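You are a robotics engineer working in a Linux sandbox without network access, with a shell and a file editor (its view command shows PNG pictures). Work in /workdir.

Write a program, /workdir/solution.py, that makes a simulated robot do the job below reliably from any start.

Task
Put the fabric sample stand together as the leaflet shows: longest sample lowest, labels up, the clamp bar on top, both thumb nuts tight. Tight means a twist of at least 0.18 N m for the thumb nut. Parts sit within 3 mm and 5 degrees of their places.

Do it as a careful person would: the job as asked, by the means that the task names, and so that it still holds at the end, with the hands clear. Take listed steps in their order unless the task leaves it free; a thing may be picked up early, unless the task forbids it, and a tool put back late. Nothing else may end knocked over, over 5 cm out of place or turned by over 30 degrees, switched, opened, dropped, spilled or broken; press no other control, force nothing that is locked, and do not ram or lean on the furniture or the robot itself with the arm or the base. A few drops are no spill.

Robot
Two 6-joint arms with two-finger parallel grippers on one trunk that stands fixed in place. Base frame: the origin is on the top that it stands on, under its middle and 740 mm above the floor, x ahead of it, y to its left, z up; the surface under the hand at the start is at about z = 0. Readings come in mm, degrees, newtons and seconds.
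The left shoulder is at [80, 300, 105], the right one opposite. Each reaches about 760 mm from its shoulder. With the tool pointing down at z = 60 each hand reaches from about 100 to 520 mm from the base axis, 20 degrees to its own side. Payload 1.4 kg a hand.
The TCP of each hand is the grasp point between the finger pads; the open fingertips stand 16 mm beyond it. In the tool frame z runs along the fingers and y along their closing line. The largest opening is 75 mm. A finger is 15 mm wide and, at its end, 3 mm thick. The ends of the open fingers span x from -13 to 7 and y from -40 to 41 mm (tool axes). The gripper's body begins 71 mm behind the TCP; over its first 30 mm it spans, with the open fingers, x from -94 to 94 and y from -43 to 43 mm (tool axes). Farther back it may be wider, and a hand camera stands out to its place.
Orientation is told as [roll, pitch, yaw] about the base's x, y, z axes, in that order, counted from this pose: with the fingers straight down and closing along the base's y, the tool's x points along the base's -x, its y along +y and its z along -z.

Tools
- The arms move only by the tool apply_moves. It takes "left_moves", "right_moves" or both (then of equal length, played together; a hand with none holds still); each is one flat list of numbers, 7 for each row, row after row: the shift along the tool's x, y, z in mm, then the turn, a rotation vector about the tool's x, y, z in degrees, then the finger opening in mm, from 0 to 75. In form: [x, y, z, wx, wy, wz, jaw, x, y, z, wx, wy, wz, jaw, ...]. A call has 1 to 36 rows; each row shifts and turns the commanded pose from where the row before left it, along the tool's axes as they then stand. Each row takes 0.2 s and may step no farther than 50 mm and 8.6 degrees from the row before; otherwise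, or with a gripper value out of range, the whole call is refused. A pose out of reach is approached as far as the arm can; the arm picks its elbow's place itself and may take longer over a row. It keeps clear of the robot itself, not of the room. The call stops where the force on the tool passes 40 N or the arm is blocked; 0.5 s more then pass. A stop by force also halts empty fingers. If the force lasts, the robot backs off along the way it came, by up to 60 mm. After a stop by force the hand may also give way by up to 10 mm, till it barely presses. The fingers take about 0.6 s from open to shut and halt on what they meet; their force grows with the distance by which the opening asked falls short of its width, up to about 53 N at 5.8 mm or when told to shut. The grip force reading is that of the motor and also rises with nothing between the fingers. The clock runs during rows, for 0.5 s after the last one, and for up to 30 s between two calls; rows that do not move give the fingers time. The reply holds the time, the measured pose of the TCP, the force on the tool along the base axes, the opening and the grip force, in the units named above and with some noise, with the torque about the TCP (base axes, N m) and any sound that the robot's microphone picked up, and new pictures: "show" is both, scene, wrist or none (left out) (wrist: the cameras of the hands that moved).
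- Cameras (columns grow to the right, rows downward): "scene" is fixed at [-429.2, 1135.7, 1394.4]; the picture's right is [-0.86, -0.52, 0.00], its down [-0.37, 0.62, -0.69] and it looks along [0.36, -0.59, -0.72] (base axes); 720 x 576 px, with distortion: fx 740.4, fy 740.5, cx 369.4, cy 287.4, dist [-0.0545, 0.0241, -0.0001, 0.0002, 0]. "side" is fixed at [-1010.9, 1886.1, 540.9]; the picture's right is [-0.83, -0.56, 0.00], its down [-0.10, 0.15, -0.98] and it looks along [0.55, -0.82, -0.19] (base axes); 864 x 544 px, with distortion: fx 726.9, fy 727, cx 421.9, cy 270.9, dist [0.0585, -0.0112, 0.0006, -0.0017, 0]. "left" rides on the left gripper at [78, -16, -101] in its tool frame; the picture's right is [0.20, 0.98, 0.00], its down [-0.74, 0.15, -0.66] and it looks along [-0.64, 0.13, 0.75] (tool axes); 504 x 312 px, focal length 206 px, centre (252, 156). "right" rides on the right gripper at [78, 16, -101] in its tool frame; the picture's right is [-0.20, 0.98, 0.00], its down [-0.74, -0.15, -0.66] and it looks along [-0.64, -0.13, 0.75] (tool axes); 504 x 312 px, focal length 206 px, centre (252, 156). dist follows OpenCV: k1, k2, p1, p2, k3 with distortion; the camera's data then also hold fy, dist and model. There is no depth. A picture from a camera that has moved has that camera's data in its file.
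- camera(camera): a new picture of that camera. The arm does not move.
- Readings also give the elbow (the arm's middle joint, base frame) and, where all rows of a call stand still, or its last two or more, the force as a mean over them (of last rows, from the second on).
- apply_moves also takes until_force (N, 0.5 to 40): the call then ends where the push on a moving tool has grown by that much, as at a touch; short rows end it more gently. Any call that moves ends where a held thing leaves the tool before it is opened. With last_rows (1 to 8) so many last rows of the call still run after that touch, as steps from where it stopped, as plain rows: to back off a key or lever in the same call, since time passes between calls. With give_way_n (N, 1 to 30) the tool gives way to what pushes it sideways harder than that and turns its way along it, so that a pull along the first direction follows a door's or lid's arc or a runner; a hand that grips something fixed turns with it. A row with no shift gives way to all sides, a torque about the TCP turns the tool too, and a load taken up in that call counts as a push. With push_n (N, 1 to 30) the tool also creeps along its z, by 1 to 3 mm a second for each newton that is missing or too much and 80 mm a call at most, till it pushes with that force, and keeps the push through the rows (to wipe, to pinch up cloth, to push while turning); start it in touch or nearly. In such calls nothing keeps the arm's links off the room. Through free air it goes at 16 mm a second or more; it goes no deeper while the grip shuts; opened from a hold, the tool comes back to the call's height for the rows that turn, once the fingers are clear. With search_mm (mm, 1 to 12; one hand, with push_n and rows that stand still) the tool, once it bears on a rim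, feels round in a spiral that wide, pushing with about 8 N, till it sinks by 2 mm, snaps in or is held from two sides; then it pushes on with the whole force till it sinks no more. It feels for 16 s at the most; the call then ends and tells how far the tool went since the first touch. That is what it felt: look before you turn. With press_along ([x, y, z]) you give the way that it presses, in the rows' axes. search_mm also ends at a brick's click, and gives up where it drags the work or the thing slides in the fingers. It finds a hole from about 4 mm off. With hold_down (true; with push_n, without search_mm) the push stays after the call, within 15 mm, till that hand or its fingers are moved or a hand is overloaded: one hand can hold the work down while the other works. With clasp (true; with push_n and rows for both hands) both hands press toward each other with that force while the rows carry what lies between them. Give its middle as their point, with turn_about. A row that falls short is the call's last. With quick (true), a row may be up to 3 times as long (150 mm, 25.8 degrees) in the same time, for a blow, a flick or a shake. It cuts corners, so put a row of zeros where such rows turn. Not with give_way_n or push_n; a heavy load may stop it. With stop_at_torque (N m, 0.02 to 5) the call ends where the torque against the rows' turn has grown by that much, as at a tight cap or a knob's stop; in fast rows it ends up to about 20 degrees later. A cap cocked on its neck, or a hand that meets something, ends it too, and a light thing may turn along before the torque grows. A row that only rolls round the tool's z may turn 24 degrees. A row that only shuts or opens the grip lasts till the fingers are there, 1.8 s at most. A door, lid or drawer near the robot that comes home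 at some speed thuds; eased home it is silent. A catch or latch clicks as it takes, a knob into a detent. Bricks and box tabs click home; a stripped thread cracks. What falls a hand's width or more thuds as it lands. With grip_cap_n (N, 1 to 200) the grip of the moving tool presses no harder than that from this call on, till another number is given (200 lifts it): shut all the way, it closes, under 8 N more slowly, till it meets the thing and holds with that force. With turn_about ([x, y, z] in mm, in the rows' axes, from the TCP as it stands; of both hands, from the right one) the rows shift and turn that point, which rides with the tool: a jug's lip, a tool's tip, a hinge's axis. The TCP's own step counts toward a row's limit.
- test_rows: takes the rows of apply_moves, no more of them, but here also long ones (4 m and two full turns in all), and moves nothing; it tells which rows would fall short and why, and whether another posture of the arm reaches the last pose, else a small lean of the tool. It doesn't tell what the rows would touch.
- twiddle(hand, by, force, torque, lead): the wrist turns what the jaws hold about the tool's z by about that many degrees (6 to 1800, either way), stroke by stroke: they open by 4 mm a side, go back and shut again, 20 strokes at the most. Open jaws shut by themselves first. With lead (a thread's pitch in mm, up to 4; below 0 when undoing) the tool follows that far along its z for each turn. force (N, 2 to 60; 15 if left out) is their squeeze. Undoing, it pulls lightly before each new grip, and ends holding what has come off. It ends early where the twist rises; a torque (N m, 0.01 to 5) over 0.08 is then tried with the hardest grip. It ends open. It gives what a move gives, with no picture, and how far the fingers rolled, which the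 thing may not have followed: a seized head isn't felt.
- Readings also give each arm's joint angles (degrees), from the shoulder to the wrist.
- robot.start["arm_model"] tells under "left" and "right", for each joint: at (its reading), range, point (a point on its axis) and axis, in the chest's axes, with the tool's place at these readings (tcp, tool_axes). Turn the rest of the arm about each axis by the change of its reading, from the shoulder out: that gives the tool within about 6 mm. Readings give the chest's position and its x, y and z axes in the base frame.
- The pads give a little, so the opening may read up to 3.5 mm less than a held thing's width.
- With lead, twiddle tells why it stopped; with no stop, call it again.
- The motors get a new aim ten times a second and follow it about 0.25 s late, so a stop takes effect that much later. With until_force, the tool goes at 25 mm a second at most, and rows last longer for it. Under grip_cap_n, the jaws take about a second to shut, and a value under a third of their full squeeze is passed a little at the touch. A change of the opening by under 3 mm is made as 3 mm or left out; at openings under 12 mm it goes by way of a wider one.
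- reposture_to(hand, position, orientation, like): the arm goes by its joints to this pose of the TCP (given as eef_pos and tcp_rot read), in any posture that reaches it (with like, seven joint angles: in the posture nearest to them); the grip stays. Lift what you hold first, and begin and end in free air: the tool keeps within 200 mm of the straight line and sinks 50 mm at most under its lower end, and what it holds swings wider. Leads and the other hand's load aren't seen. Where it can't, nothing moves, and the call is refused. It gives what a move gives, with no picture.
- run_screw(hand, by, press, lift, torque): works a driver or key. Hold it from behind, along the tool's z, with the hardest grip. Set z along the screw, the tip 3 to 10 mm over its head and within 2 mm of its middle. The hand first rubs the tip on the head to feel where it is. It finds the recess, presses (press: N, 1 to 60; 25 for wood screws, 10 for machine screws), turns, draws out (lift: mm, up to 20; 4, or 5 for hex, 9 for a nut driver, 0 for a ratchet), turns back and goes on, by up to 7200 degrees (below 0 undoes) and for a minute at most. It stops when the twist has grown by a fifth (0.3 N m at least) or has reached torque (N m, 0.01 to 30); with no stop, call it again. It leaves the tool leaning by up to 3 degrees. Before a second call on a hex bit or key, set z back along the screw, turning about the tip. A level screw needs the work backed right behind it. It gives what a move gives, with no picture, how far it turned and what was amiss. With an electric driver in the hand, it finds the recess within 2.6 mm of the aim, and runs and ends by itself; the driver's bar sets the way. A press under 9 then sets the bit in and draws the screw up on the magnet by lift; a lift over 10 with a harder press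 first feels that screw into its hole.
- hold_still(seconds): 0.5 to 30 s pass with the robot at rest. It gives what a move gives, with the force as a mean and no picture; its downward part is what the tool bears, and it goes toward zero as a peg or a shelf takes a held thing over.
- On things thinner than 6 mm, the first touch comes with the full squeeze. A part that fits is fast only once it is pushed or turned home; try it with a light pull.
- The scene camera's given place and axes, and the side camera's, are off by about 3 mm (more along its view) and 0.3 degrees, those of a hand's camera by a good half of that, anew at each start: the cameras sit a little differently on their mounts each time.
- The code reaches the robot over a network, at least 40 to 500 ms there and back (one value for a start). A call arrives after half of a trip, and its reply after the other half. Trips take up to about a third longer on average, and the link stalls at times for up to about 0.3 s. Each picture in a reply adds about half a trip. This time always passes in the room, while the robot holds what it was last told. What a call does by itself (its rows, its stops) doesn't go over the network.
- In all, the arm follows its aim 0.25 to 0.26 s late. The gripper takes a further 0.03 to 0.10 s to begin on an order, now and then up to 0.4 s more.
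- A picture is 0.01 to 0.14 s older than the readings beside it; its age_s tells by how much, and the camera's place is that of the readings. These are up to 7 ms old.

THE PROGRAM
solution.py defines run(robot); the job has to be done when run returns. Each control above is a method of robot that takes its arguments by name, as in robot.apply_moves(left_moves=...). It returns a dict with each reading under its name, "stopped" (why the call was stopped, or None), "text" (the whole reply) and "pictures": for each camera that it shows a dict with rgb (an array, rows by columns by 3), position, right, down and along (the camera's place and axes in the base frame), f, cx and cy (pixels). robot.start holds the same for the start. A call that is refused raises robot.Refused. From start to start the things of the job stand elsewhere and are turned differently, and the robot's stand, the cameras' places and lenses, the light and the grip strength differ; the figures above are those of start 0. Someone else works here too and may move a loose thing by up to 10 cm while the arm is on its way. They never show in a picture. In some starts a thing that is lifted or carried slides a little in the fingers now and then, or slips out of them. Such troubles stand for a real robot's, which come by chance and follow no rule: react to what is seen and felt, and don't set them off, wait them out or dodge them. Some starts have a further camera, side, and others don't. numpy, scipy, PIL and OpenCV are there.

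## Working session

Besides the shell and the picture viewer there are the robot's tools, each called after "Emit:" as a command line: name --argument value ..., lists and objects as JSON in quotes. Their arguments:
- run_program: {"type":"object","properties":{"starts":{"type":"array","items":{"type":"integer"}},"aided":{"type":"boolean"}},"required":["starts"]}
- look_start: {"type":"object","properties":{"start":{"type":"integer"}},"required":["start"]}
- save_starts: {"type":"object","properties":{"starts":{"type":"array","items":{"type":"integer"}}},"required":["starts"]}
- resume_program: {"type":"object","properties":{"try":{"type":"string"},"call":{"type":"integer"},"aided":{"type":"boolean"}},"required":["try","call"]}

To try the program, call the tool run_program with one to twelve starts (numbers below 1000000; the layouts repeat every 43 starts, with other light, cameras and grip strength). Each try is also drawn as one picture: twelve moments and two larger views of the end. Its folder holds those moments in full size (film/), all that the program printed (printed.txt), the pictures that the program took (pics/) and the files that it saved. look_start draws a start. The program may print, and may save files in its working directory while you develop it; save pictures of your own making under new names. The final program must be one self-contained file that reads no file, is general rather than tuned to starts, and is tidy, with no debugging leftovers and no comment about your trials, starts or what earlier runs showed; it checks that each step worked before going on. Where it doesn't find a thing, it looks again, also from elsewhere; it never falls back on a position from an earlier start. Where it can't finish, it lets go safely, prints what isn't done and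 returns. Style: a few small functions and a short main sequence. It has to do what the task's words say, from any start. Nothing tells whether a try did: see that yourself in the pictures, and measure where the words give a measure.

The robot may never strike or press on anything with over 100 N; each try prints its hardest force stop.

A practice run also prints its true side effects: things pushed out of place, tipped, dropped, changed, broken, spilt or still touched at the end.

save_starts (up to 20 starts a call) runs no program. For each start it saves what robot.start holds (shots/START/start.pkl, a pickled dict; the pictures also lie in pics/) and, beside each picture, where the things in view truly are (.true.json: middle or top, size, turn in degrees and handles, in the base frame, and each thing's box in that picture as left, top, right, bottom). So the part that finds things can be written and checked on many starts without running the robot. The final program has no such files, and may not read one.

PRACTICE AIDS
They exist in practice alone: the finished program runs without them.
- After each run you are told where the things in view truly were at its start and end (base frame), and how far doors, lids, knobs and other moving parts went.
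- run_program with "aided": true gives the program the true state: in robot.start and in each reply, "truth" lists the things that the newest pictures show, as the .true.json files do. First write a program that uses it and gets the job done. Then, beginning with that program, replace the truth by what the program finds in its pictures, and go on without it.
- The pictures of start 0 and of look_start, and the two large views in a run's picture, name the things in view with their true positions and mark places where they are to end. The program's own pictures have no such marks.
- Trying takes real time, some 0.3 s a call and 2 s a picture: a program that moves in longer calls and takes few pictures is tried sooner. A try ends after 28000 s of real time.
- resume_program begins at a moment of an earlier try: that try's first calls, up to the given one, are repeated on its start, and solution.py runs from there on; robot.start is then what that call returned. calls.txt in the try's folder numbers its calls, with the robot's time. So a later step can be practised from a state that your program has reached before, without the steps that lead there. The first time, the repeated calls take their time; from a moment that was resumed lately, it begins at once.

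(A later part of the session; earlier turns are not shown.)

```bash
cd /workdir && ls && wc -l src/*.py x/*.py && cat src/a_geom.py src/b_parts.py src/c_view.py
```

```text
__pycache__
build.py
ck
dev.py
devlog.py
kin.py
lib.py
pics
runs
shots
solution.py
src
start0
t
v
vis.py
x
  132 src/a_geom.py
   55 src/b_parts.py
  187 src/c_view.py
  184 src/d_map.py
  267 src/e_plan.py
  140 src/f_arm.py
   91 src/g_find.py
  184 src/h_skills.py
    3 x/a0.py
   20 x/a1.py
   62 x/common.py
   49 x/dev.py
   65 x/e1.py
   38 x/e10.py
   38 x/e2.py
   17 x/e3.py
   29 x/e4.py
   11 x/e5.py
   20 x/e6.py
   15 x/e7.py
   25 x/e8.py
   30 x/e9.py
   18 x/s1.py
 1680 total
"""Put the fabric sample stand together.

The cameras feed one map that holds the places of the parts and the errors of the arms.
Each part is taken by a planned grasp, measured in the hand, and lowered onto the posts.
Lengths are in mm, angles in degrees, forces in newtons.
"""
from dataclasses import dataclass
from itertools import product

import cv2
import numpy as np
from numpy.linalg import inv, norm
from scipy.spatial.transform import Rotation

# ---------------------------------------------------------------- geometry and kinematics

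DOWN = np.diag([-1.0, 1.0, -1.0])
UP = np.array([0.0, 0.0, 1.0])
BASES = {"left": np.array([60.0, 300.0]), "right": np.array([60.0, -300.0])}
SHOULDER_OUT, SHOULDER_HEIGHT = 20.0, 105.1
LINKS = np.array([264.0, 252.24, 74.0])
ELBOW_STRAIGHT = 13.77
WRIST_IN_TOOL = np.array([-44.0, 0.0, -166.3])
JOINT_LOW = np.array([-140.0, -80.0, 26.0, -85.0, -80.0, -114.0])
JOINT_HIGH = np.array([140.0, 110.0, 165.0, 85.0, 80.0, 114.0])
LEVERS = np.array([7.5, 7.0, 5.5, 4.2, 3.0, 1.6])
SHOULDER = np.eye(6)[1]
FINGERTIP = 16.0
TIP = np.array([[1, 0, 0, 0], [0, 1, 0, 0], [0, 0, 1, -FINGERTIP], [0, 0, 0, 1]])


def rot(vector):
    return cv2.Rodrigues(np.radians(np.asarray(vector, float)))[0]


def rotvec(matrix):
    return Rotation.from_matrix(matrix).as_rotvec(degrees=True)


def unit(angle):
    return np.array([np.cos(np.radians(angle)), np.sin(np.radians(angle)), 0.0])


def heading(vector):
    return np.degrees(np.arctan2(vector[..., 1], vector[..., 0]))


def wrap(angle):
    return (angle + 180) % 360 - 180


def pose(position=(0, 0, 0), turn=np.eye(3)):
    matrix = np.eye(4)
    matrix[:3, :3], matrix[:3, 3] = turn, position
    return matrix


def planar(x, y, yaw, z=0.0):
    return pose((x, y, z), rot((0, 0, yaw)))


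def raised(poses, height):
    return pose((0, 0, height)) @ poses


def nudged(frame, twist):
    """The frame shifted by twist[:3] and turned about its own origin by twist[3:]."""
    return pose(frame[:3, 3] + twist[:3], rot(twist[3:]) @ frame[:3, :3])


def twist_between(start, end):
    return np.r_[end[:3, 3] - start[:3, 3], rotvec(end[:3, :3] @ start[:3, :3].T)]


def apply(frames, points):
    return np.asarray(points, float) @ np.swapaxes(frames[..., :3, :3], -1, -2) + frames[..., None, :3, 3]


def arm_points(side, joints):
    """Shoulder, elbow, wrist pitch joint and wrist middle for joints of shape (..., 6)."""
    pitch = np.radians(np.cumsum(joints[..., 1:4], -1) - [0, ELBOW_STRAIGHT, 0])
    zero = np.zeros_like(pitch[..., :1])
    out = SHOULDER_OUT + np.concatenate([zero, np.cumsum(LINKS * np.sin(pitch), -1)], -1)
    up = SHOULDER_HEIGHT + np.concatenate([zero, np.cumsum(LINKS * np.cos(pitch), -1)], -1)
    swing = np.radians(joints[..., :1])
    return np.stack([BASES[side][0] + out * np.cos(swing), BASES[side][1] + out * np.sin(swing), up], -1)


def forward(side, joints):
    """Tool poses for joints (swing, shoulder, elbow, wrist pitch, wrist yaw, roll)."""
    joints = np.asarray(joints, float)
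    flat = joints.reshape(-1, 6)
    wrist = np.c_[flat[:, 1:4].sum(1) - 180, flat[:, 4:]]
    turn = Rotation.from_rotvec(flat[:, :1] * UP, degrees=True) * Rotation.from_euler("YXZ", wrist, degrees=True)
    poses = np.tile(np.eye(4), (len(flat), 1, 1))
    poses[:, :3, :3] = turn.as_matrix() @ DOWN
    poses[:, :3, 3] = arm_points(side, flat)[:, 3] - poses[:, :3, :3] @ WRIST_IN_TOOL
    return poses.reshape(joints.shape[:-1] + (4, 4))


def inverse(side, poses):
    """Joints for tool poses; the elbow comes out straight where a pose is too far away."""
    wrist = poses[..., :3, 3] + poses[..., :3, :3] @ WRIST_IN_TOOL
    offset = wrist[..., :2] - BASES[side]
    swing = np.arctan2(offset[..., 1], offset[..., 0])
    turn = poses[..., :3, :3] @ DOWN
    cos, sin = np.cos(swing)[..., None], np.sin(swing)[..., None]
    along, across = cos * turn[..., 0, :] + sin * turn[..., 1, :], cos * turn[..., 1, :] - sin * turn[..., 0, :]
    pitch = np.arctan2(along[..., 2], turn[..., 2, 2])
    yaw, roll = -np.arcsin(np.clip(across[..., 2], -1, 1)), np.arctan2(across[..., 0], across[..., 1])
    out = norm(offset, axis=-1) - SHOULDER_OUT + LINKS[2] * np.sin(pitch)
    up = wrist[..., 2] - SHOULDER_HEIGHT + LINKS[2] * np.cos(pitch)
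    bend = np.arccos(np.clip((out**2 + up**2 - LINKS[0]**2 - LINKS[1]**2) / (2 * LINKS[0] * LINKS[1]), -1, 1))
    shoulder = np.arctan2(out, up) - np.arctan2(LINKS[1] * np.sin(bend), LINKS[0] + LINKS[1] * np.cos(bend))
    elbow = bend + np.radians(ELBOW_STRAIGHT)
    return np.degrees(np.stack([swing, shoulder, elbow, pitch + np.pi - shoulder - elbow, yaw, roll], -1))


def read_pose(reply, side):
    turn = Rotation.from_euler("xyz", reply[side + "_tcp_rot"], degrees=True).as_matrix()
    return pose(reply[side + "_eef_pos"], turn @ DOWN)


def tool_pose(position, yaw=0.0, lean=0.0):
    """Fingers down, closing across the direction yaw, with their tips swung ahead by lean."""
    return pose(position, rot((0, 0, yaw)) @ rot((0, -lean, 0)) @ DOWN)


def sensitivity(function, at, step=0.05):
    """Columns: the twist of the frame function(at) for a unit change of each entry of at."""
    frame = function(at)
    return np.array([twist_between(frame, function(at + step * one)) / step for one in np.eye(len(at))]).T
# ---------------------------------------------------------------- the parts

HOLE_FROM_END, HOLE_SPACING, LABEL_FROM_END = 22.0, 58.0, 10.0
NUT_LEAD_IN = 6.5
POSTS = np.array([[42.0, 0.0, 98.0], [100.0, 0.0, 98.0]])


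@dataclass(eq=False)
class Part:
    """A part of the stand. Its frame lies in the middle of its underside, x toward its holes."""
    name: str
    kind: str
    size: tuple
    colour: tuple
    where: str = "lost"
    base: float = 0.0
    slot: slice = None

    @property
    def holes(self):
        far = self.size[0] / 2 - HOLE_FROM_END
        holes = np.array([[far - HOLE_SPACING, 0, self.size[2]], [far, 0, self.size[2]]])
        return holes if self.kind in ("sample", "bar") else holes[:0]

    def outline(self, step=6.0):
        """Points around the underside and their outward normals."""
        half = np.array([*self.size[:2], 0]) / 2
        if self.kind == "nut":
            normals = np.array([unit(angle) for angle in range(0, 360, 12)])
            return normals * half, normals
        points, normals = [], []
        for angle in range(0, 360, 90):
            normal, tangent = unit(angle), unit(angle + 90)
            reach = abs(tangent @ half) - 4
            for along in np.linspace(-reach, reach, int(2 * reach / step) + 2):
                points.append(normal * half + tangent * along)
                normals.append(normal)
        return np.array(points), np.array(normals)


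def kit():
    """The foot and the parts in the leaflet's order, with their colours as parts of the table's."""
    return [
        Part("foot", "foot", (280, 95.4, 19.2), (0.35, 0.36, 0.385)),
        Part("navy sample", "sample", (250, 50, 8), (0.30, 0.35, 0.51)),
        Part("teal sample", "sample", (229, 50, 8), (0.30, 0.60, 0.68)),
        Part("green sample", "sample", (208, 50, 8), (0.50, 0.60, 0.42)),
        Part("yellow sample", "sample", (187, 50, 8), (1.02, 0.89, 0.29)),
        Part("red sample", "sample", (166, 50, 8), (0.87, 0.43, 0.365)),
        Part("beige sample", "sample", (145, 50, 8), (0.97, 0.93, 0.87)),
        Part("grey sample", "sample", (124, 50, 8), (0.67, 0.675, 0.74)),
        Part("clamp bar", "bar", (102, 50, 10), (0.50, 0.37, 0.31)),
        Part("first thumb nut", "nut", (26.6, 26.6, 17), (0.80, 0.63, 0.30)),
        Part("second thumb nut", "nut", (26.6, 26.6, 17), (0.80, 0.63, 0.30)),
    ]
# ---------------------------------------------------------------- pictures

GAMMA = 2.0
FINGER = np.array([[x, y, 18] for x in (8, -14) for y in (-1, 5)]
                  + [[x, y, -50] for x in (9, -32) for y in (-1, 28)]
                  + [[x, y, -72] for x in (9, -50) for y in (-1, 28)], float)
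PALM = np.array(list(product((9, -94), (-46, 46), (-69, -100))), float)


def camera_frame(picture):
    left, _, right = np.linalg.svd(np.array([picture["right"], picture["down"], picture["along"]]).T)
    return pose(picture["position"], left @ right)


class View:
    """A picture with its camera and a mask of the pixels that the robot doesn't cover."""

    def __init__(self, name, picture):
        self.name, self.picture = name, picture
        self.camera = camera_frame(picture)
        self.image = cv2.GaussianBlur((picture["rgb"].astype(np.float32) / 255)**GAMMA, (0, 0), 0.7)
        self.free = np.ones(self.image.shape[:2], np.uint8)
        self.readings = self.slack = self.tool = self.by_errors = None

    def project(self, points):
        """Pixels and depths of points."""
        local = (points - self.camera[:3, 3]) @ self.camera[:3, :3]
        depth = local[..., 2]
        flat = local[..., :2] / np.maximum(depth, 1.0)[..., None]
        lens = self.picture
        if lens.get("dist") is not None:
            k1, k2, p1, p2, k3 = lens["dist"]
            square = np.minimum((flat**2).sum(-1, keepdims=True), 2.0)
            flat = flat * (1 + square * (k1 + square * (k2 + square * k3)) + 2 * (flat @ [[p2], [p1]])) + square * [p2, p1]
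        return flat * [lens["f"], lens.get("fy") or lens["f"]] + [lens["cx"] - 0.5, lens["cy"] - 0.5], depth

    def cover(self, points):
        """Mask the hull of points."""
        pixels, depth = self.project(points)
        if (depth > 10).sum() > 2:
            hull = cv2.convexHull(np.int32(np.clip(pixels[depth > 10], -5000, 5000).round()))
            cv2.fillConvexPoly(self.free, hull, 0)

    def cover_balls(self, balls):
        for pixel, depth, radius in zip(*self.project(balls[:, :3]), balls[:, 3]):
            if depth > radius + 20 and norm(pixel) < 5000:
                cv2.circle(self.free, np.int32(pixel).tolist(), int(self.picture["f"] * radius / depth), 0, -1)

    def sample(self, pixels, image=None):
        grid = np.clip(pixels, -1e4, 1e4).astype(np.float32).reshape(len(pixels), -1, 2)
        image = self.image if image is None else image
        values = cv2.remap(image, grid, None, cv2.INTER_LINEAR, borderMode=cv2.BORDER_CONSTANT)
        return values.reshape(pixels.shape[:-1] + image.shape[2:])

    def shows(self, points, blockers=()):
        """Which points are in the picture and hidden neither by the robot nor by blockers."""
        pixels, depth = self.project(points)
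        free = cv2.erode(self.free, np.ones((5, 5)), borderValue=0)
        seen = (depth > 30) & (self.sample(pixels, free) > 0)
        for size, frame in blockers:
            seen &= ~crosses_box(self.camera[:3, 3], points, size, frame)
        return seen

    def pull(self, points, directions):
        """How the pixels of points move along image directions for each mm that the points move."""
        local = (points - self.camera[:3, 3]) @ self.camera[:3, :3]
        depth = local[:, 2:]
        gradient = np.c_[directions, -(directions * local[:, :2]).sum(1, keepdims=True) / depth]
        return (gradient * self.picture["f"] / depth) @ self.camera[:3, :3].T


def crosses_box(eye, points, size, frame, margin=2.0):
    start, ends = apply(inv(frame), [eye])[0], apply(inv(frame), points)
    high = np.array([size[0] / 2, size[1] / 2, size[2]]) + margin
    low = np.array([-high[0], -high[1], 0])
    rays = ends - start + 1e-9
    first, second = (low - start) / rays, (high - start) / rays
    enter, leave = np.minimum(first, second).max(-1), np.maximum(first, second).min(-1)
    return (enter < leave) & (enter < 1) & (leave > 0)


def tint(light):
    """Brightness and two hues, scaled so that shade counts for little."""
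    red, green, blue = np.moveaxis(light**(1 / GAMMA), -1, 0)
    grey = (red + green + blue) / 3 + 0.03
    return np.stack([np.log(grey) / 3, (red - green) / grey, (blue - green) / grey], -1)


def face_tint(view, part, frame, blockers):
    """The tint of the part's upper face, or None where too little of it is in view."""
    points = apply(frame, part.outline()[0] * 0.6 + UP * part.size[2])
    points = points[view.shows(points, blockers)]
    return np.median(tint(view.sample(view.project(points)[0])), 0) if len(points) > 3 else None


def visible_edges(view, part, frame, blockers):
    """Points on the part's edges, their outward normals, and the sign of the step in brightness there."""
    points, normals = part.outline()
    points, normals = apply(frame, points), normals @ frame[:3, :3].T
    facing = ((view.camera[:3, 3] - points) * normals).sum(1) > 0
    top = points + frame[:3, 2] * part.size[2]
    use_top = ~facing if part.kind == "nut" else np.ones(len(top), bool)
    use_bottom = facing & (part.kind != "foot")
    name_plate = (normals @ frame[:3, 0] < -0.5) & (part.kind == "foot")
    signs = np.r_[-1.0 * (facing & ~name_plate)[use_top], np.full(use_bottom.sum(), part.kind != "nut")]
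    points, normals = np.r_[top[use_top], points[use_bottom]], np.r_[normals[use_top], normals[use_bottom]]
    seen = view.shows(points, blockers)
    return points[seen], normals[seen], signs[seen]


def match_edges(view, part, frame, blockers, radius):
    """Edge points, the image normals there, how far along them the picture has each edge (or nan), how clearly."""
    points, outward, signs = visible_edges(view, part, frame, blockers)
    if len(points) == 0:
        return points, np.zeros((0, 2)), np.zeros(0), np.zeros(0)
    pixels = view.project(points)[0]
    along = view.project(points + np.cross(frame[:3, 2], outward))[0] - pixels
    along /= norm(along, axis=1, keepdims=True) + 1e-9
    across = along[:, ::-1] * [-1, 1]
    across *= np.sign(((view.project(points + outward)[0] - pixels) * across).sum(1))[:, None]
    steps = np.arange(-radius - 3, radius + 3.1, 0.5)
    spread = np.arange(-1, 2) * (0.5 if part.kind == "nut" else 1.5)
    grid = pixels[:, None, None] + steps[:, None, None] * across[:, None, None] + spread[:, None] * along[:, None, None]
    light, free = view.sample(grid).mean(2), view.sample(grid[:, :, 1], view.free) > 0
    inner, outer, steps = light[:, :-8], light[:, 8:], steps[4:-4]
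    slope = (light[:, 5:-3] - light[:, 3:-5]) * 255 / GAMMA
    strength = np.where(signs[:, None] == 0, norm(slope, axis=2), signs[:, None] * slope.sum(2) / np.sqrt(3))
    gain = ((inner + outer).mean(2) / 2 + 0.003)**(1 / GAMMA - 1) * free[:, 3:-5] * free[:, 5:-3]
    contrast = np.maximum(strength * gain, 0)
    appeal = contrast / (contrast + 12) * np.exp(-0.5 * (steps / radius)**2)
    face = face_tint(view, part, frame, blockers)
    if face is not None and part.kind != "nut":
        unlike = norm(tint(inner) - face, axis=2) / (0.06 + 0.25 * norm(tint(outer) - face, axis=2))
        appeal /= 1 + np.where(signs[:, None] > 0, 0, unlike)**2
    appeal[:, 1:-1] *= (strength[:, 1:-1] >= strength[:, :-2]) & (strength[:, 1:-1] >= strength[:, 2:])
    each, peak = np.arange(len(points)), 1 + np.argmax(appeal[:, 1:-1], 1)
    before, best, after = (strength[each, peak + k] for k in (-1, 0, 1))
    offset = steps[peak] + 0.25 * (before - after) / np.minimum(before - 2 * best + after, -1e-6)
    clear = appeal[each, peak]
    return points, across, np.where(clear > 0.1, offset, np.nan), clear / 0.7


def match_holes(view, part, frame, blockers, radius=3.0):
    """For each hole in view: its middle and where the picture has it, in the plane of the part's face."""
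    steps = np.arange(-12, 12.1, 0.5)
    flat = np.stack(np.meshgrid(steps, steps, [0]), -1)[:, :, 0]
    rim = norm(flat, axis=-1)
    found = []
    for hole in part.holes:
        points = apply(frame, hole + flat)
        if not view.shows(points[rim < 9], blockers).all():
            continue
        patch = view.sample(view.project(points)[0])**(1 / GAMMA)
        face = np.median(patch[rim > 9], axis=0)
        contrast = norm(patch - face, axis=-1)
        level, grain = np.percentile(contrast[rim < 8], 85), np.median(contrast[rim > 9])
        contrast = np.clip(contrast / (0.5 * level + 1e-6), 0.4, 1) - 0.4
        middle = np.zeros(3)
        for _ in range(8):
            weight = contrast * (norm(flat - middle, axis=-1) < 8.5)
            middle = (flat * weight[..., None]).sum((0, 1)) / (weight.sum() + 1e-9)
        if norm(middle) < radius and level > 0.03 + 2 * grain:
            found.append(apply(frame, [hole, hole + middle]))
    return found


def measure(view, part, frame, blockers, radius, holes=False):
    """Misfits in pixels between the picture and the part at frame, with the points and their pull."""
    matches = match_edges(view, part, frame, blockers, radius)
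    points, across, misfit, weight = (column[~np.isnan(matches[2])] for column in matches)
    for expected, found in match_holes(view, part, frame, blockers, 6.0) if holes else ():
        points, across = np.r_[points, [expected] * 2], np.r_[across, np.eye(2)]
        misfit = np.r_[misfit, view.project(found)[0] - view.project(expected)[0]]
        weight = np.r_[weight, 15.0, 15.0]
    weight = weight / (1 + (misfit / max(0.5, radius / 3))**2)
    return points, view.pull(points, across), misfit, weight


def twist_rows(points, pull, origin):
    """How misfits answer to a twist of the points about origin."""
    return np.c_[pull, np.radians(np.cross(points - origin, pull))]


def support(view, part, frame, blockers):
    """How many edge points of the part should be seen, and which share of them the picture confirms."""
    misfit = match_edges(view, part, frame, blockers, 3)[2]
    return len(misfit), (np.abs(misfit) < 1.3).sum() / max(len(misfit), 1)
```

```bash
cd /workdir && cat src/d_map.py src/g_find.py
```

```text
# ---------------------------------------------------------------- the map

JOINT_ERROR = np.array([0.6, 0.7, 0.7, 1.0, 1.0, 3.5])
JOINT_DRIFT = np.array([0.08, 0.08, 0.12, 0.12, 0.12, 0.12])
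BACKLASH = np.array([0.135, 0.04, 0.02, 0.03, 0.12, 0.13])
STAND_ERROR = np.array([2.0, 2.0, 3.0, 0.7, 0.8, 0.2])
BACKLASH_ERROR = np.array([0.05, 0.02, 0.02, 0.03, 0.06, 0.06])
MOUNT_ERROR = np.array([2.0, 2.0, 2.0, 0.3, 0.3, 0.3])
SCENE_ERROR = np.array([4.0, 4.0, 4.0, 0.3, 0.3, 0.3])
SCALE_ERROR = np.full(6, 0.6)
MID_JOINTS = np.array([0.0, 20.0, 80.0, 65.0, 0.0, 0.0])
HOLD_ERROR = np.array([5.0, 1.5, 2.0, 2.0, 3.0, 2.0])
FIND_ERROR = np.array([8.0, 8.0, 2.0, 0.7, 0.7, 4.0])


class World:
    """A Kalman filter over the places of the parts and the errors of arms and cameras."""

    def __init__(self, start):
        self.parts = kit()
        self.foot = self.parts[0]
        self.mounts = {side: inv(read_pose(start, side)) @ camera_frame(start["pictures"][side]) for side in BASES}
        self.postures = {side: inverse(side, read_pose(start, side)) for side in BASES}
        self.last_joints = dict(self.postures)
        self.bench = self.leaflet = None
        arm_error = np.r_[JOINT_ERROR, JOINT_DRIFT, SCALE_ERROR, BACKLASH_ERROR, STAND_ERROR, MOUNT_ERROR]
        spreads = [arm_error, arm_error, SCENE_ERROR] + [np.ones(3)] * len(self.parts)
        ends = np.cumsum([len(spread) for spread in spreads])
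        slots = [slice(end - len(spread), end) for end, spread in zip(ends, spreads)]
        self.slots = dict(zip(("left", "right", "scene"), slots))
        for part, slot in zip(self.parts, slots[3:]):
            part.slot = slot
        self.state, self.covariance = np.zeros(ends[-1]), np.diag(np.concatenate(spreads)**2)

    def frame(self, part):
        frame = planar(*self.state[part.slot], part.base)
        return self.frame(self.foot) @ frame if part.where == "stand" else frame

    def place(self, part, frame, where="table", spread=15.0):
        """Forget what was known of the part's place and start afresh from frame."""
        if where == "stand":
            frame = inv(self.frame(self.foot)) @ frame
        self.state[part.slot] = *frame[:2, 3], heading(frame[:3, 0])
        self.covariance[part.slot], self.covariance[:, part.slot] = 0, 0
        self.covariance[part.slot, part.slot] = np.diag([spread, spread, min(spread / 2, 10)])**2
        part.where, part.base = where, 0.0 if where == "table" else frame[2, 3]

    def on(self, *places):
        return [part for part in self.parts if part.where in places]

    def blockers(self, but=None):
        return [(part.size, self.frame(part)) for part in self.on("table", "stand") if part is not but]

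    def joint_error(self, side, readings, slack, errors=None):
        """How far the links stand from their motors; slack runs from -1 to 1 through the gears' play."""
        offset, drift, scale, backlash = (self.state[self.slots[side]] if errors is None else errors)[:24].reshape(4, 6)
        return offset + drift + scale * (readings - MID_JOINTS) / 100 - (BACKLASH + backlash) * slack

    def stand(self, side, errors=None):
        """The shift and tilt of an arm's base."""
        base = pose((*BASES[side], 0))
        return nudged(base, (self.state[self.slots[side]] if errors is None else errors)[24:30]) @ inv(base)

    def camera(self, view, errors):
        if view.name not in BASES:
            return nudged(camera_frame(view.picture), errors)
        joints = view.readings + self.joint_error(view.name, view.readings, view.slack, errors)
        tool = self.stand(view.name, errors) @ forward(view.name, joints)
        return tool @ nudged(self.mounts[view.name], errors[30:])

    def aim_view(self, view):
        errors = self.state[self.slots[view.name]]
        view.camera = self.camera(view, errors)
        if view.name in BASES:
            view.tool = view.camera @ inv(nudged(self.mounts[view.name], errors[30:]))

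    def age(self, side, joints):
        """Let the part of an arm's error that hangs on its posture fade with the way it has gone."""
        keep = np.exp(-0.05 - norm(joints - self.last_joints[side]) / 60)
        drift = np.arange(6, 12) + self.slots[side].start
        self.state[drift] *= keep
        self.covariance[drift] *= keep
        self.covariance[:, drift] *= keep
        self.covariance[drift, drift] += (1 - keep**2) * JOINT_DRIFT**2
        self.last_joints[side] = joints

    def rows(self, view, part, points, pull):
        """How the pixels of these points of the part answer to the state."""
        rows = np.zeros((len(points), len(self.state)))
        rows[:, self.slots[view.name]] = -twist_rows(points, pull, view.camera[:3, 3]) @ view.by_errors
        rows[:, part.slot] = twist_rows(points, pull, self.frame(part)[:3, 3])[:, [0, 1, 5]]
        return rows

    def corner_rows(self, view, part):
        """Corners on the middle of the part's face, in its frame, and how their pixels answer to the state."""
        corners = np.array(list(product((-0.25, 0.25), (-0.5, 0.5), (1,)))) * part.size
        points = apply(self.frame(part), corners).repeat(2, axis=0)
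        return corners, self.rows(view, part, points, view.pull(points, np.tile(np.eye(2), (4, 1))))

    def doubt(self, view, part):
        """By how many pixels the part may stand off its expected place in the view."""
        rows = self.corner_rows(view, part)[1]
        return np.sqrt(np.trace(rows @ self.covariance @ rows.T) / 4)

    def sight(self, view, part, frame):
        """Take in that the part shows at frame; if the map can't explain that, the part has been moved."""
        for _ in range(3):
            corners, rows = self.corner_rows(view, part)
            misfit = (view.project(apply(frame, corners))[0] - view.project(apply(self.frame(part), corners))[0]).ravel()
            weights = inv(rows @ self.covariance @ rows.T + 3.0**2 * np.eye(8))
            if part.where == "table" and misfit @ weights @ misfit < 25:
                gain = self.covariance @ rows.T @ weights
                self.state += gain @ misfit
                self.covariance -= gain @ rows @ self.covariance
                break
            self.place(part, frame, spread=60.0)
        self.aim_view(view)

    def absorb(self, view, parts, radii, blockers):
        """Fit the state to the edges of these parts in the view."""
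        prior, information = self.state.copy(), inv(self.covariance)
        for radius in radii:
            total, push = information.copy(), information @ (prior - self.state)
            for part in parts:
                points, pull, misfit, weight = measure(view, part, self.frame(part), self.blockers(part) + blockers, radius)
                rows = self.rows(view, part, points, pull)
                weighted = rows.T * weight / max(1.0, radius / 2)**2
                total, push = total + weighted @ rows, push + weighted @ misfit
            self.state += np.linalg.solve(total, push)
            self.aim_view(view)
        self.covariance = inv(total)

    def confirm(self, view, parts, blockers):
        """Fit the state to those of the parts that the view shows where the map has them, and return these."""
        while parts:
            before = self.state.copy(), self.covariance.copy()
            self.absorb(view, parts, (6, 4, 3, 2, 2), blockers)
            shares = [support(view, part, self.frame(part), self.blockers(part) + blockers)[1] for part in parts]
            if min(shares) > 0.5:
                break
            self.state, self.covariance = before
            self.aim_view(view)
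            parts = [part for part, share in zip(parts, shares) if share > 0.5]
        return parts

    def in_view(self, view, blockers):
        """The parts on the table that should show well enough to be measured."""
        near = [part for part in self.on("table")
                if view.name == "scene" or norm(self.frame(part)[:3, 3] - view.camera[:3, 3]) < 520]
        return [part for part in near
                if len(visible_edges(view, part, self.frame(part), self.blockers(part) + blockers)[0]) > 12]

    def view(self, name, picture, opening=0.0, slack=0.0):
        """The picture with the best known place of its camera and with the gripper masked."""
        view = View(name, picture)
        if name in BASES:
            view.readings, view.slack = inverse(name, view.camera @ inv(self.mounts[name])), slack
            view.camera = self.mounts[name]
            finger = FINGER + [0, opening / 2, 0]
            for hull in (finger, finger * [1, -1, 1], PALM):
                view.cover(hull)
            self.age(name, view.readings)
        view.by_errors = sensitivity(lambda errors: self.camera(view, errors), self.state[self.slots[name]])
        self.aim_view(view)
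        return view


def fit_frame(view, part, frame, pivot, spread, radii, blockers=(), holes=True):
    """The part's frame that suits its edges and holes in the view; spread tells how far off it may be."""
    axes, moved = np.kron(np.eye(2), frame[:3, :3]), np.zeros(6)
    information = axes @ np.diag(spread**-2.0) @ axes.T
    for radius in radii:
        points, pull, misfit, weight = measure(view, part, frame, blockers, radius, holes)
        rows = twist_rows(points, pull, pivot)
        weighted = rows.T * weight / max(1.0, radius / 2)**2
        change = np.linalg.solve(information + weighted @ rows, weighted @ misfit - information @ moved)
        frame, moved = nudged(pose(pivot), change) @ pose(-pivot) @ frame, moved + change
    return frame


def fit_hold(view, part, hold):
    """The part's frame in the tool's, from the hand's picture."""
    tips = apply(view.tool, [FINGERTIP * UP])[0]
    return inv(view.tool) @ fit_frame(view, part, view.tool @ hold, tips, HOLD_ERROR, (16, 12, 8, 5, 3, 2, 2))
# ---------------------------------------------------------------- finding things

CELL = 3.0
CELLS = np.stack(np.meshgrid(np.arange(-150, 1000, CELL), np.arange(-850, 850, CELL), [0], indexing="ij"), -1)[:, :, 0]
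CUBE = np.array(list(product((-1, 1), repeat=3)))


def hide_robot(world, view):
    """Mask the arms, the pole and the leaflet."""
    view.cover_balls(POLE_BALLS)
    for side, base in BASES.items():
        view.cover(CUBE * [40, 104, 4] + [*base, 4])
        if side != view.name:
            joints = world.postures[side]
            upper_arm = np.linspace([*base, 40, 52], [*arm_points(side, joints)[1], 42], 10)
            view.cover_balls(np.r_[upper_arm, arm_balls(side, joints, WHOLE_HAND)])
    if world.leaflet is not None:
        frame, half, _ = board(world.leaflet)
        view.cover(apply(frame, CUBE * half))


def top_view(world, view, height):
    """The view seen from above, in parts of the table's colour, and where that is known."""
    points = CELLS + UP * height
    rays = view.camera[:3, 3] - points
    known = view.shows(points) & (rays[..., 2] > 0.3 * norm(rays, axis=-1))
    if world.bench is not None:
        known &= (np.abs(apply(inv(world.bench), points)[..., :2]) < np.array(TABLE_SIZE) / 2 - 10).all(-1)
    else:
        known &= (points[..., 0] > 100) & (norm(points[..., :2] - [250, 0], axis=-1) < 450)
    colours = view.sample(view.project(points)[0])**(1 / GAMMA)
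    if known.sum() > 500:
        bright = colours[known].sum(1) > np.percentile(colours[known].sum(1), 30)
        colours /= np.median(colours[known][bright], axis=0)
    return colours, known


def likeness(part, colours):
    """From 1 for the part's own colour down to 0."""
    own = tint(np.array(part.colour)**GAMMA)
    scale = 0.05 + (0.35 if part.kind == "nut" else 0.16) * norm(own)
    return 1 / (1 + (norm((tint(colours**GAMMA) - own) * [0.7, 1, 1], axis=-1) / scale)**4)


def candidates(world, view, part, blockers):
    """Frames where the view has a patch of the part's colour and shape, the best first."""
    colours, known = top_view(world, view, 8.5 if part.kind == "nut" else part.size[2])
    like = (likeness(part, cv2.GaussianBlur(colours, (0, 0), 0.8)) - 0.5) * known
    cells = 2 * np.argwhere(cv2.blur(like, (5, 5))[::2, ::2] > (0.0 if part.kind != "nut" else 0.01))
    cells = cells[cv2.blur(like, (31, 31))[tuple(cells.T)] != 0]
    for size, frame in blockers:
        cells = cells[(np.abs(apply(inv(frame), CELLS[tuple(cells.T)])[:, :2]) > np.array(size[:2]) / 2 + 5).any(1)]
    rim, normals = part.outline(step=16)
    yaws = np.arange(0, 1 if part.kind == "nut" else 180, 4)
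    scores = np.zeros((len(yaws), len(cells)), np.float32)
    for score, yaw in zip(scores, yaws):
        for sign, points in ((1, rim - 6 * normals), (-1, rim + 7 * normals)):
            steps = np.int32((apply(planar(0, 0, yaw), points)[:, :2] / CELL).round()) @ [like.shape[1], 1]
            score += sign * like.take(cells @ [like.shape[1], 1] + steps[:, None], mode="wrap").mean(0)
    best, places = scores.max(0), CELLS[tuple(cells.T)]
    for _ in range(4):
        if len(best) and best.max() > 0.25:
            index = best.argmax()
            yield planar(*places[index, :2], yaws[scores[:, index].argmax()]), best[index]
            best[norm(places - places[index], axis=1) < 30] = 0


def marks(view, part, frame, blockers):
    """How much the sample's face differs from its colour where its holes and its label should be."""
    places = np.r_[part.holes, [[LABEL_FROM_END - part.size[0] / 2, 0, part.size[2]]]]
    points = apply(frame, (places[:, None] + CUBE * [2.5, 2.5, 0]).reshape(-1, 3))
    contrast = norm(tint(view.sample(view.project(points)[0])) - face_tint(view, part, frame, blockers), axis=1)
    return np.where(view.shows(points, blockers), contrast, np.nan).reshape(3, -1).mean(1)


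def right_way_round(view, part, frame, blockers):
    turned = frame @ planar(0, 0, 180)
    if part.kind == "sample":
        evidence = [np.nansum(np.minimum(marks(view, part, way, blockers), 0.2) - 0.05) for way in (frame, turned)]
        return turned if evidence[1] > evidence[0] else frame
    return turned if frame[0, 0] < 0 else frame


def find(world, view, part, blockers):
    """The frame at which the view shows the part, or None."""
    for frame, score in candidates(world, view, part, blockers):
        frame = fit_frame(view, part, frame, frame[:3, 3], FIND_ERROR, (6, 4, 3, 2, 2), blockers, holes=False)
        count, share = support(view, part, frame, blockers)
        if share > 0.6 and count > 0.5 * len(part.outline()[0]) and face_tint(view, part, frame, blockers) is not None:
            return right_way_round(view, part, frame, blockers)
    return None
```

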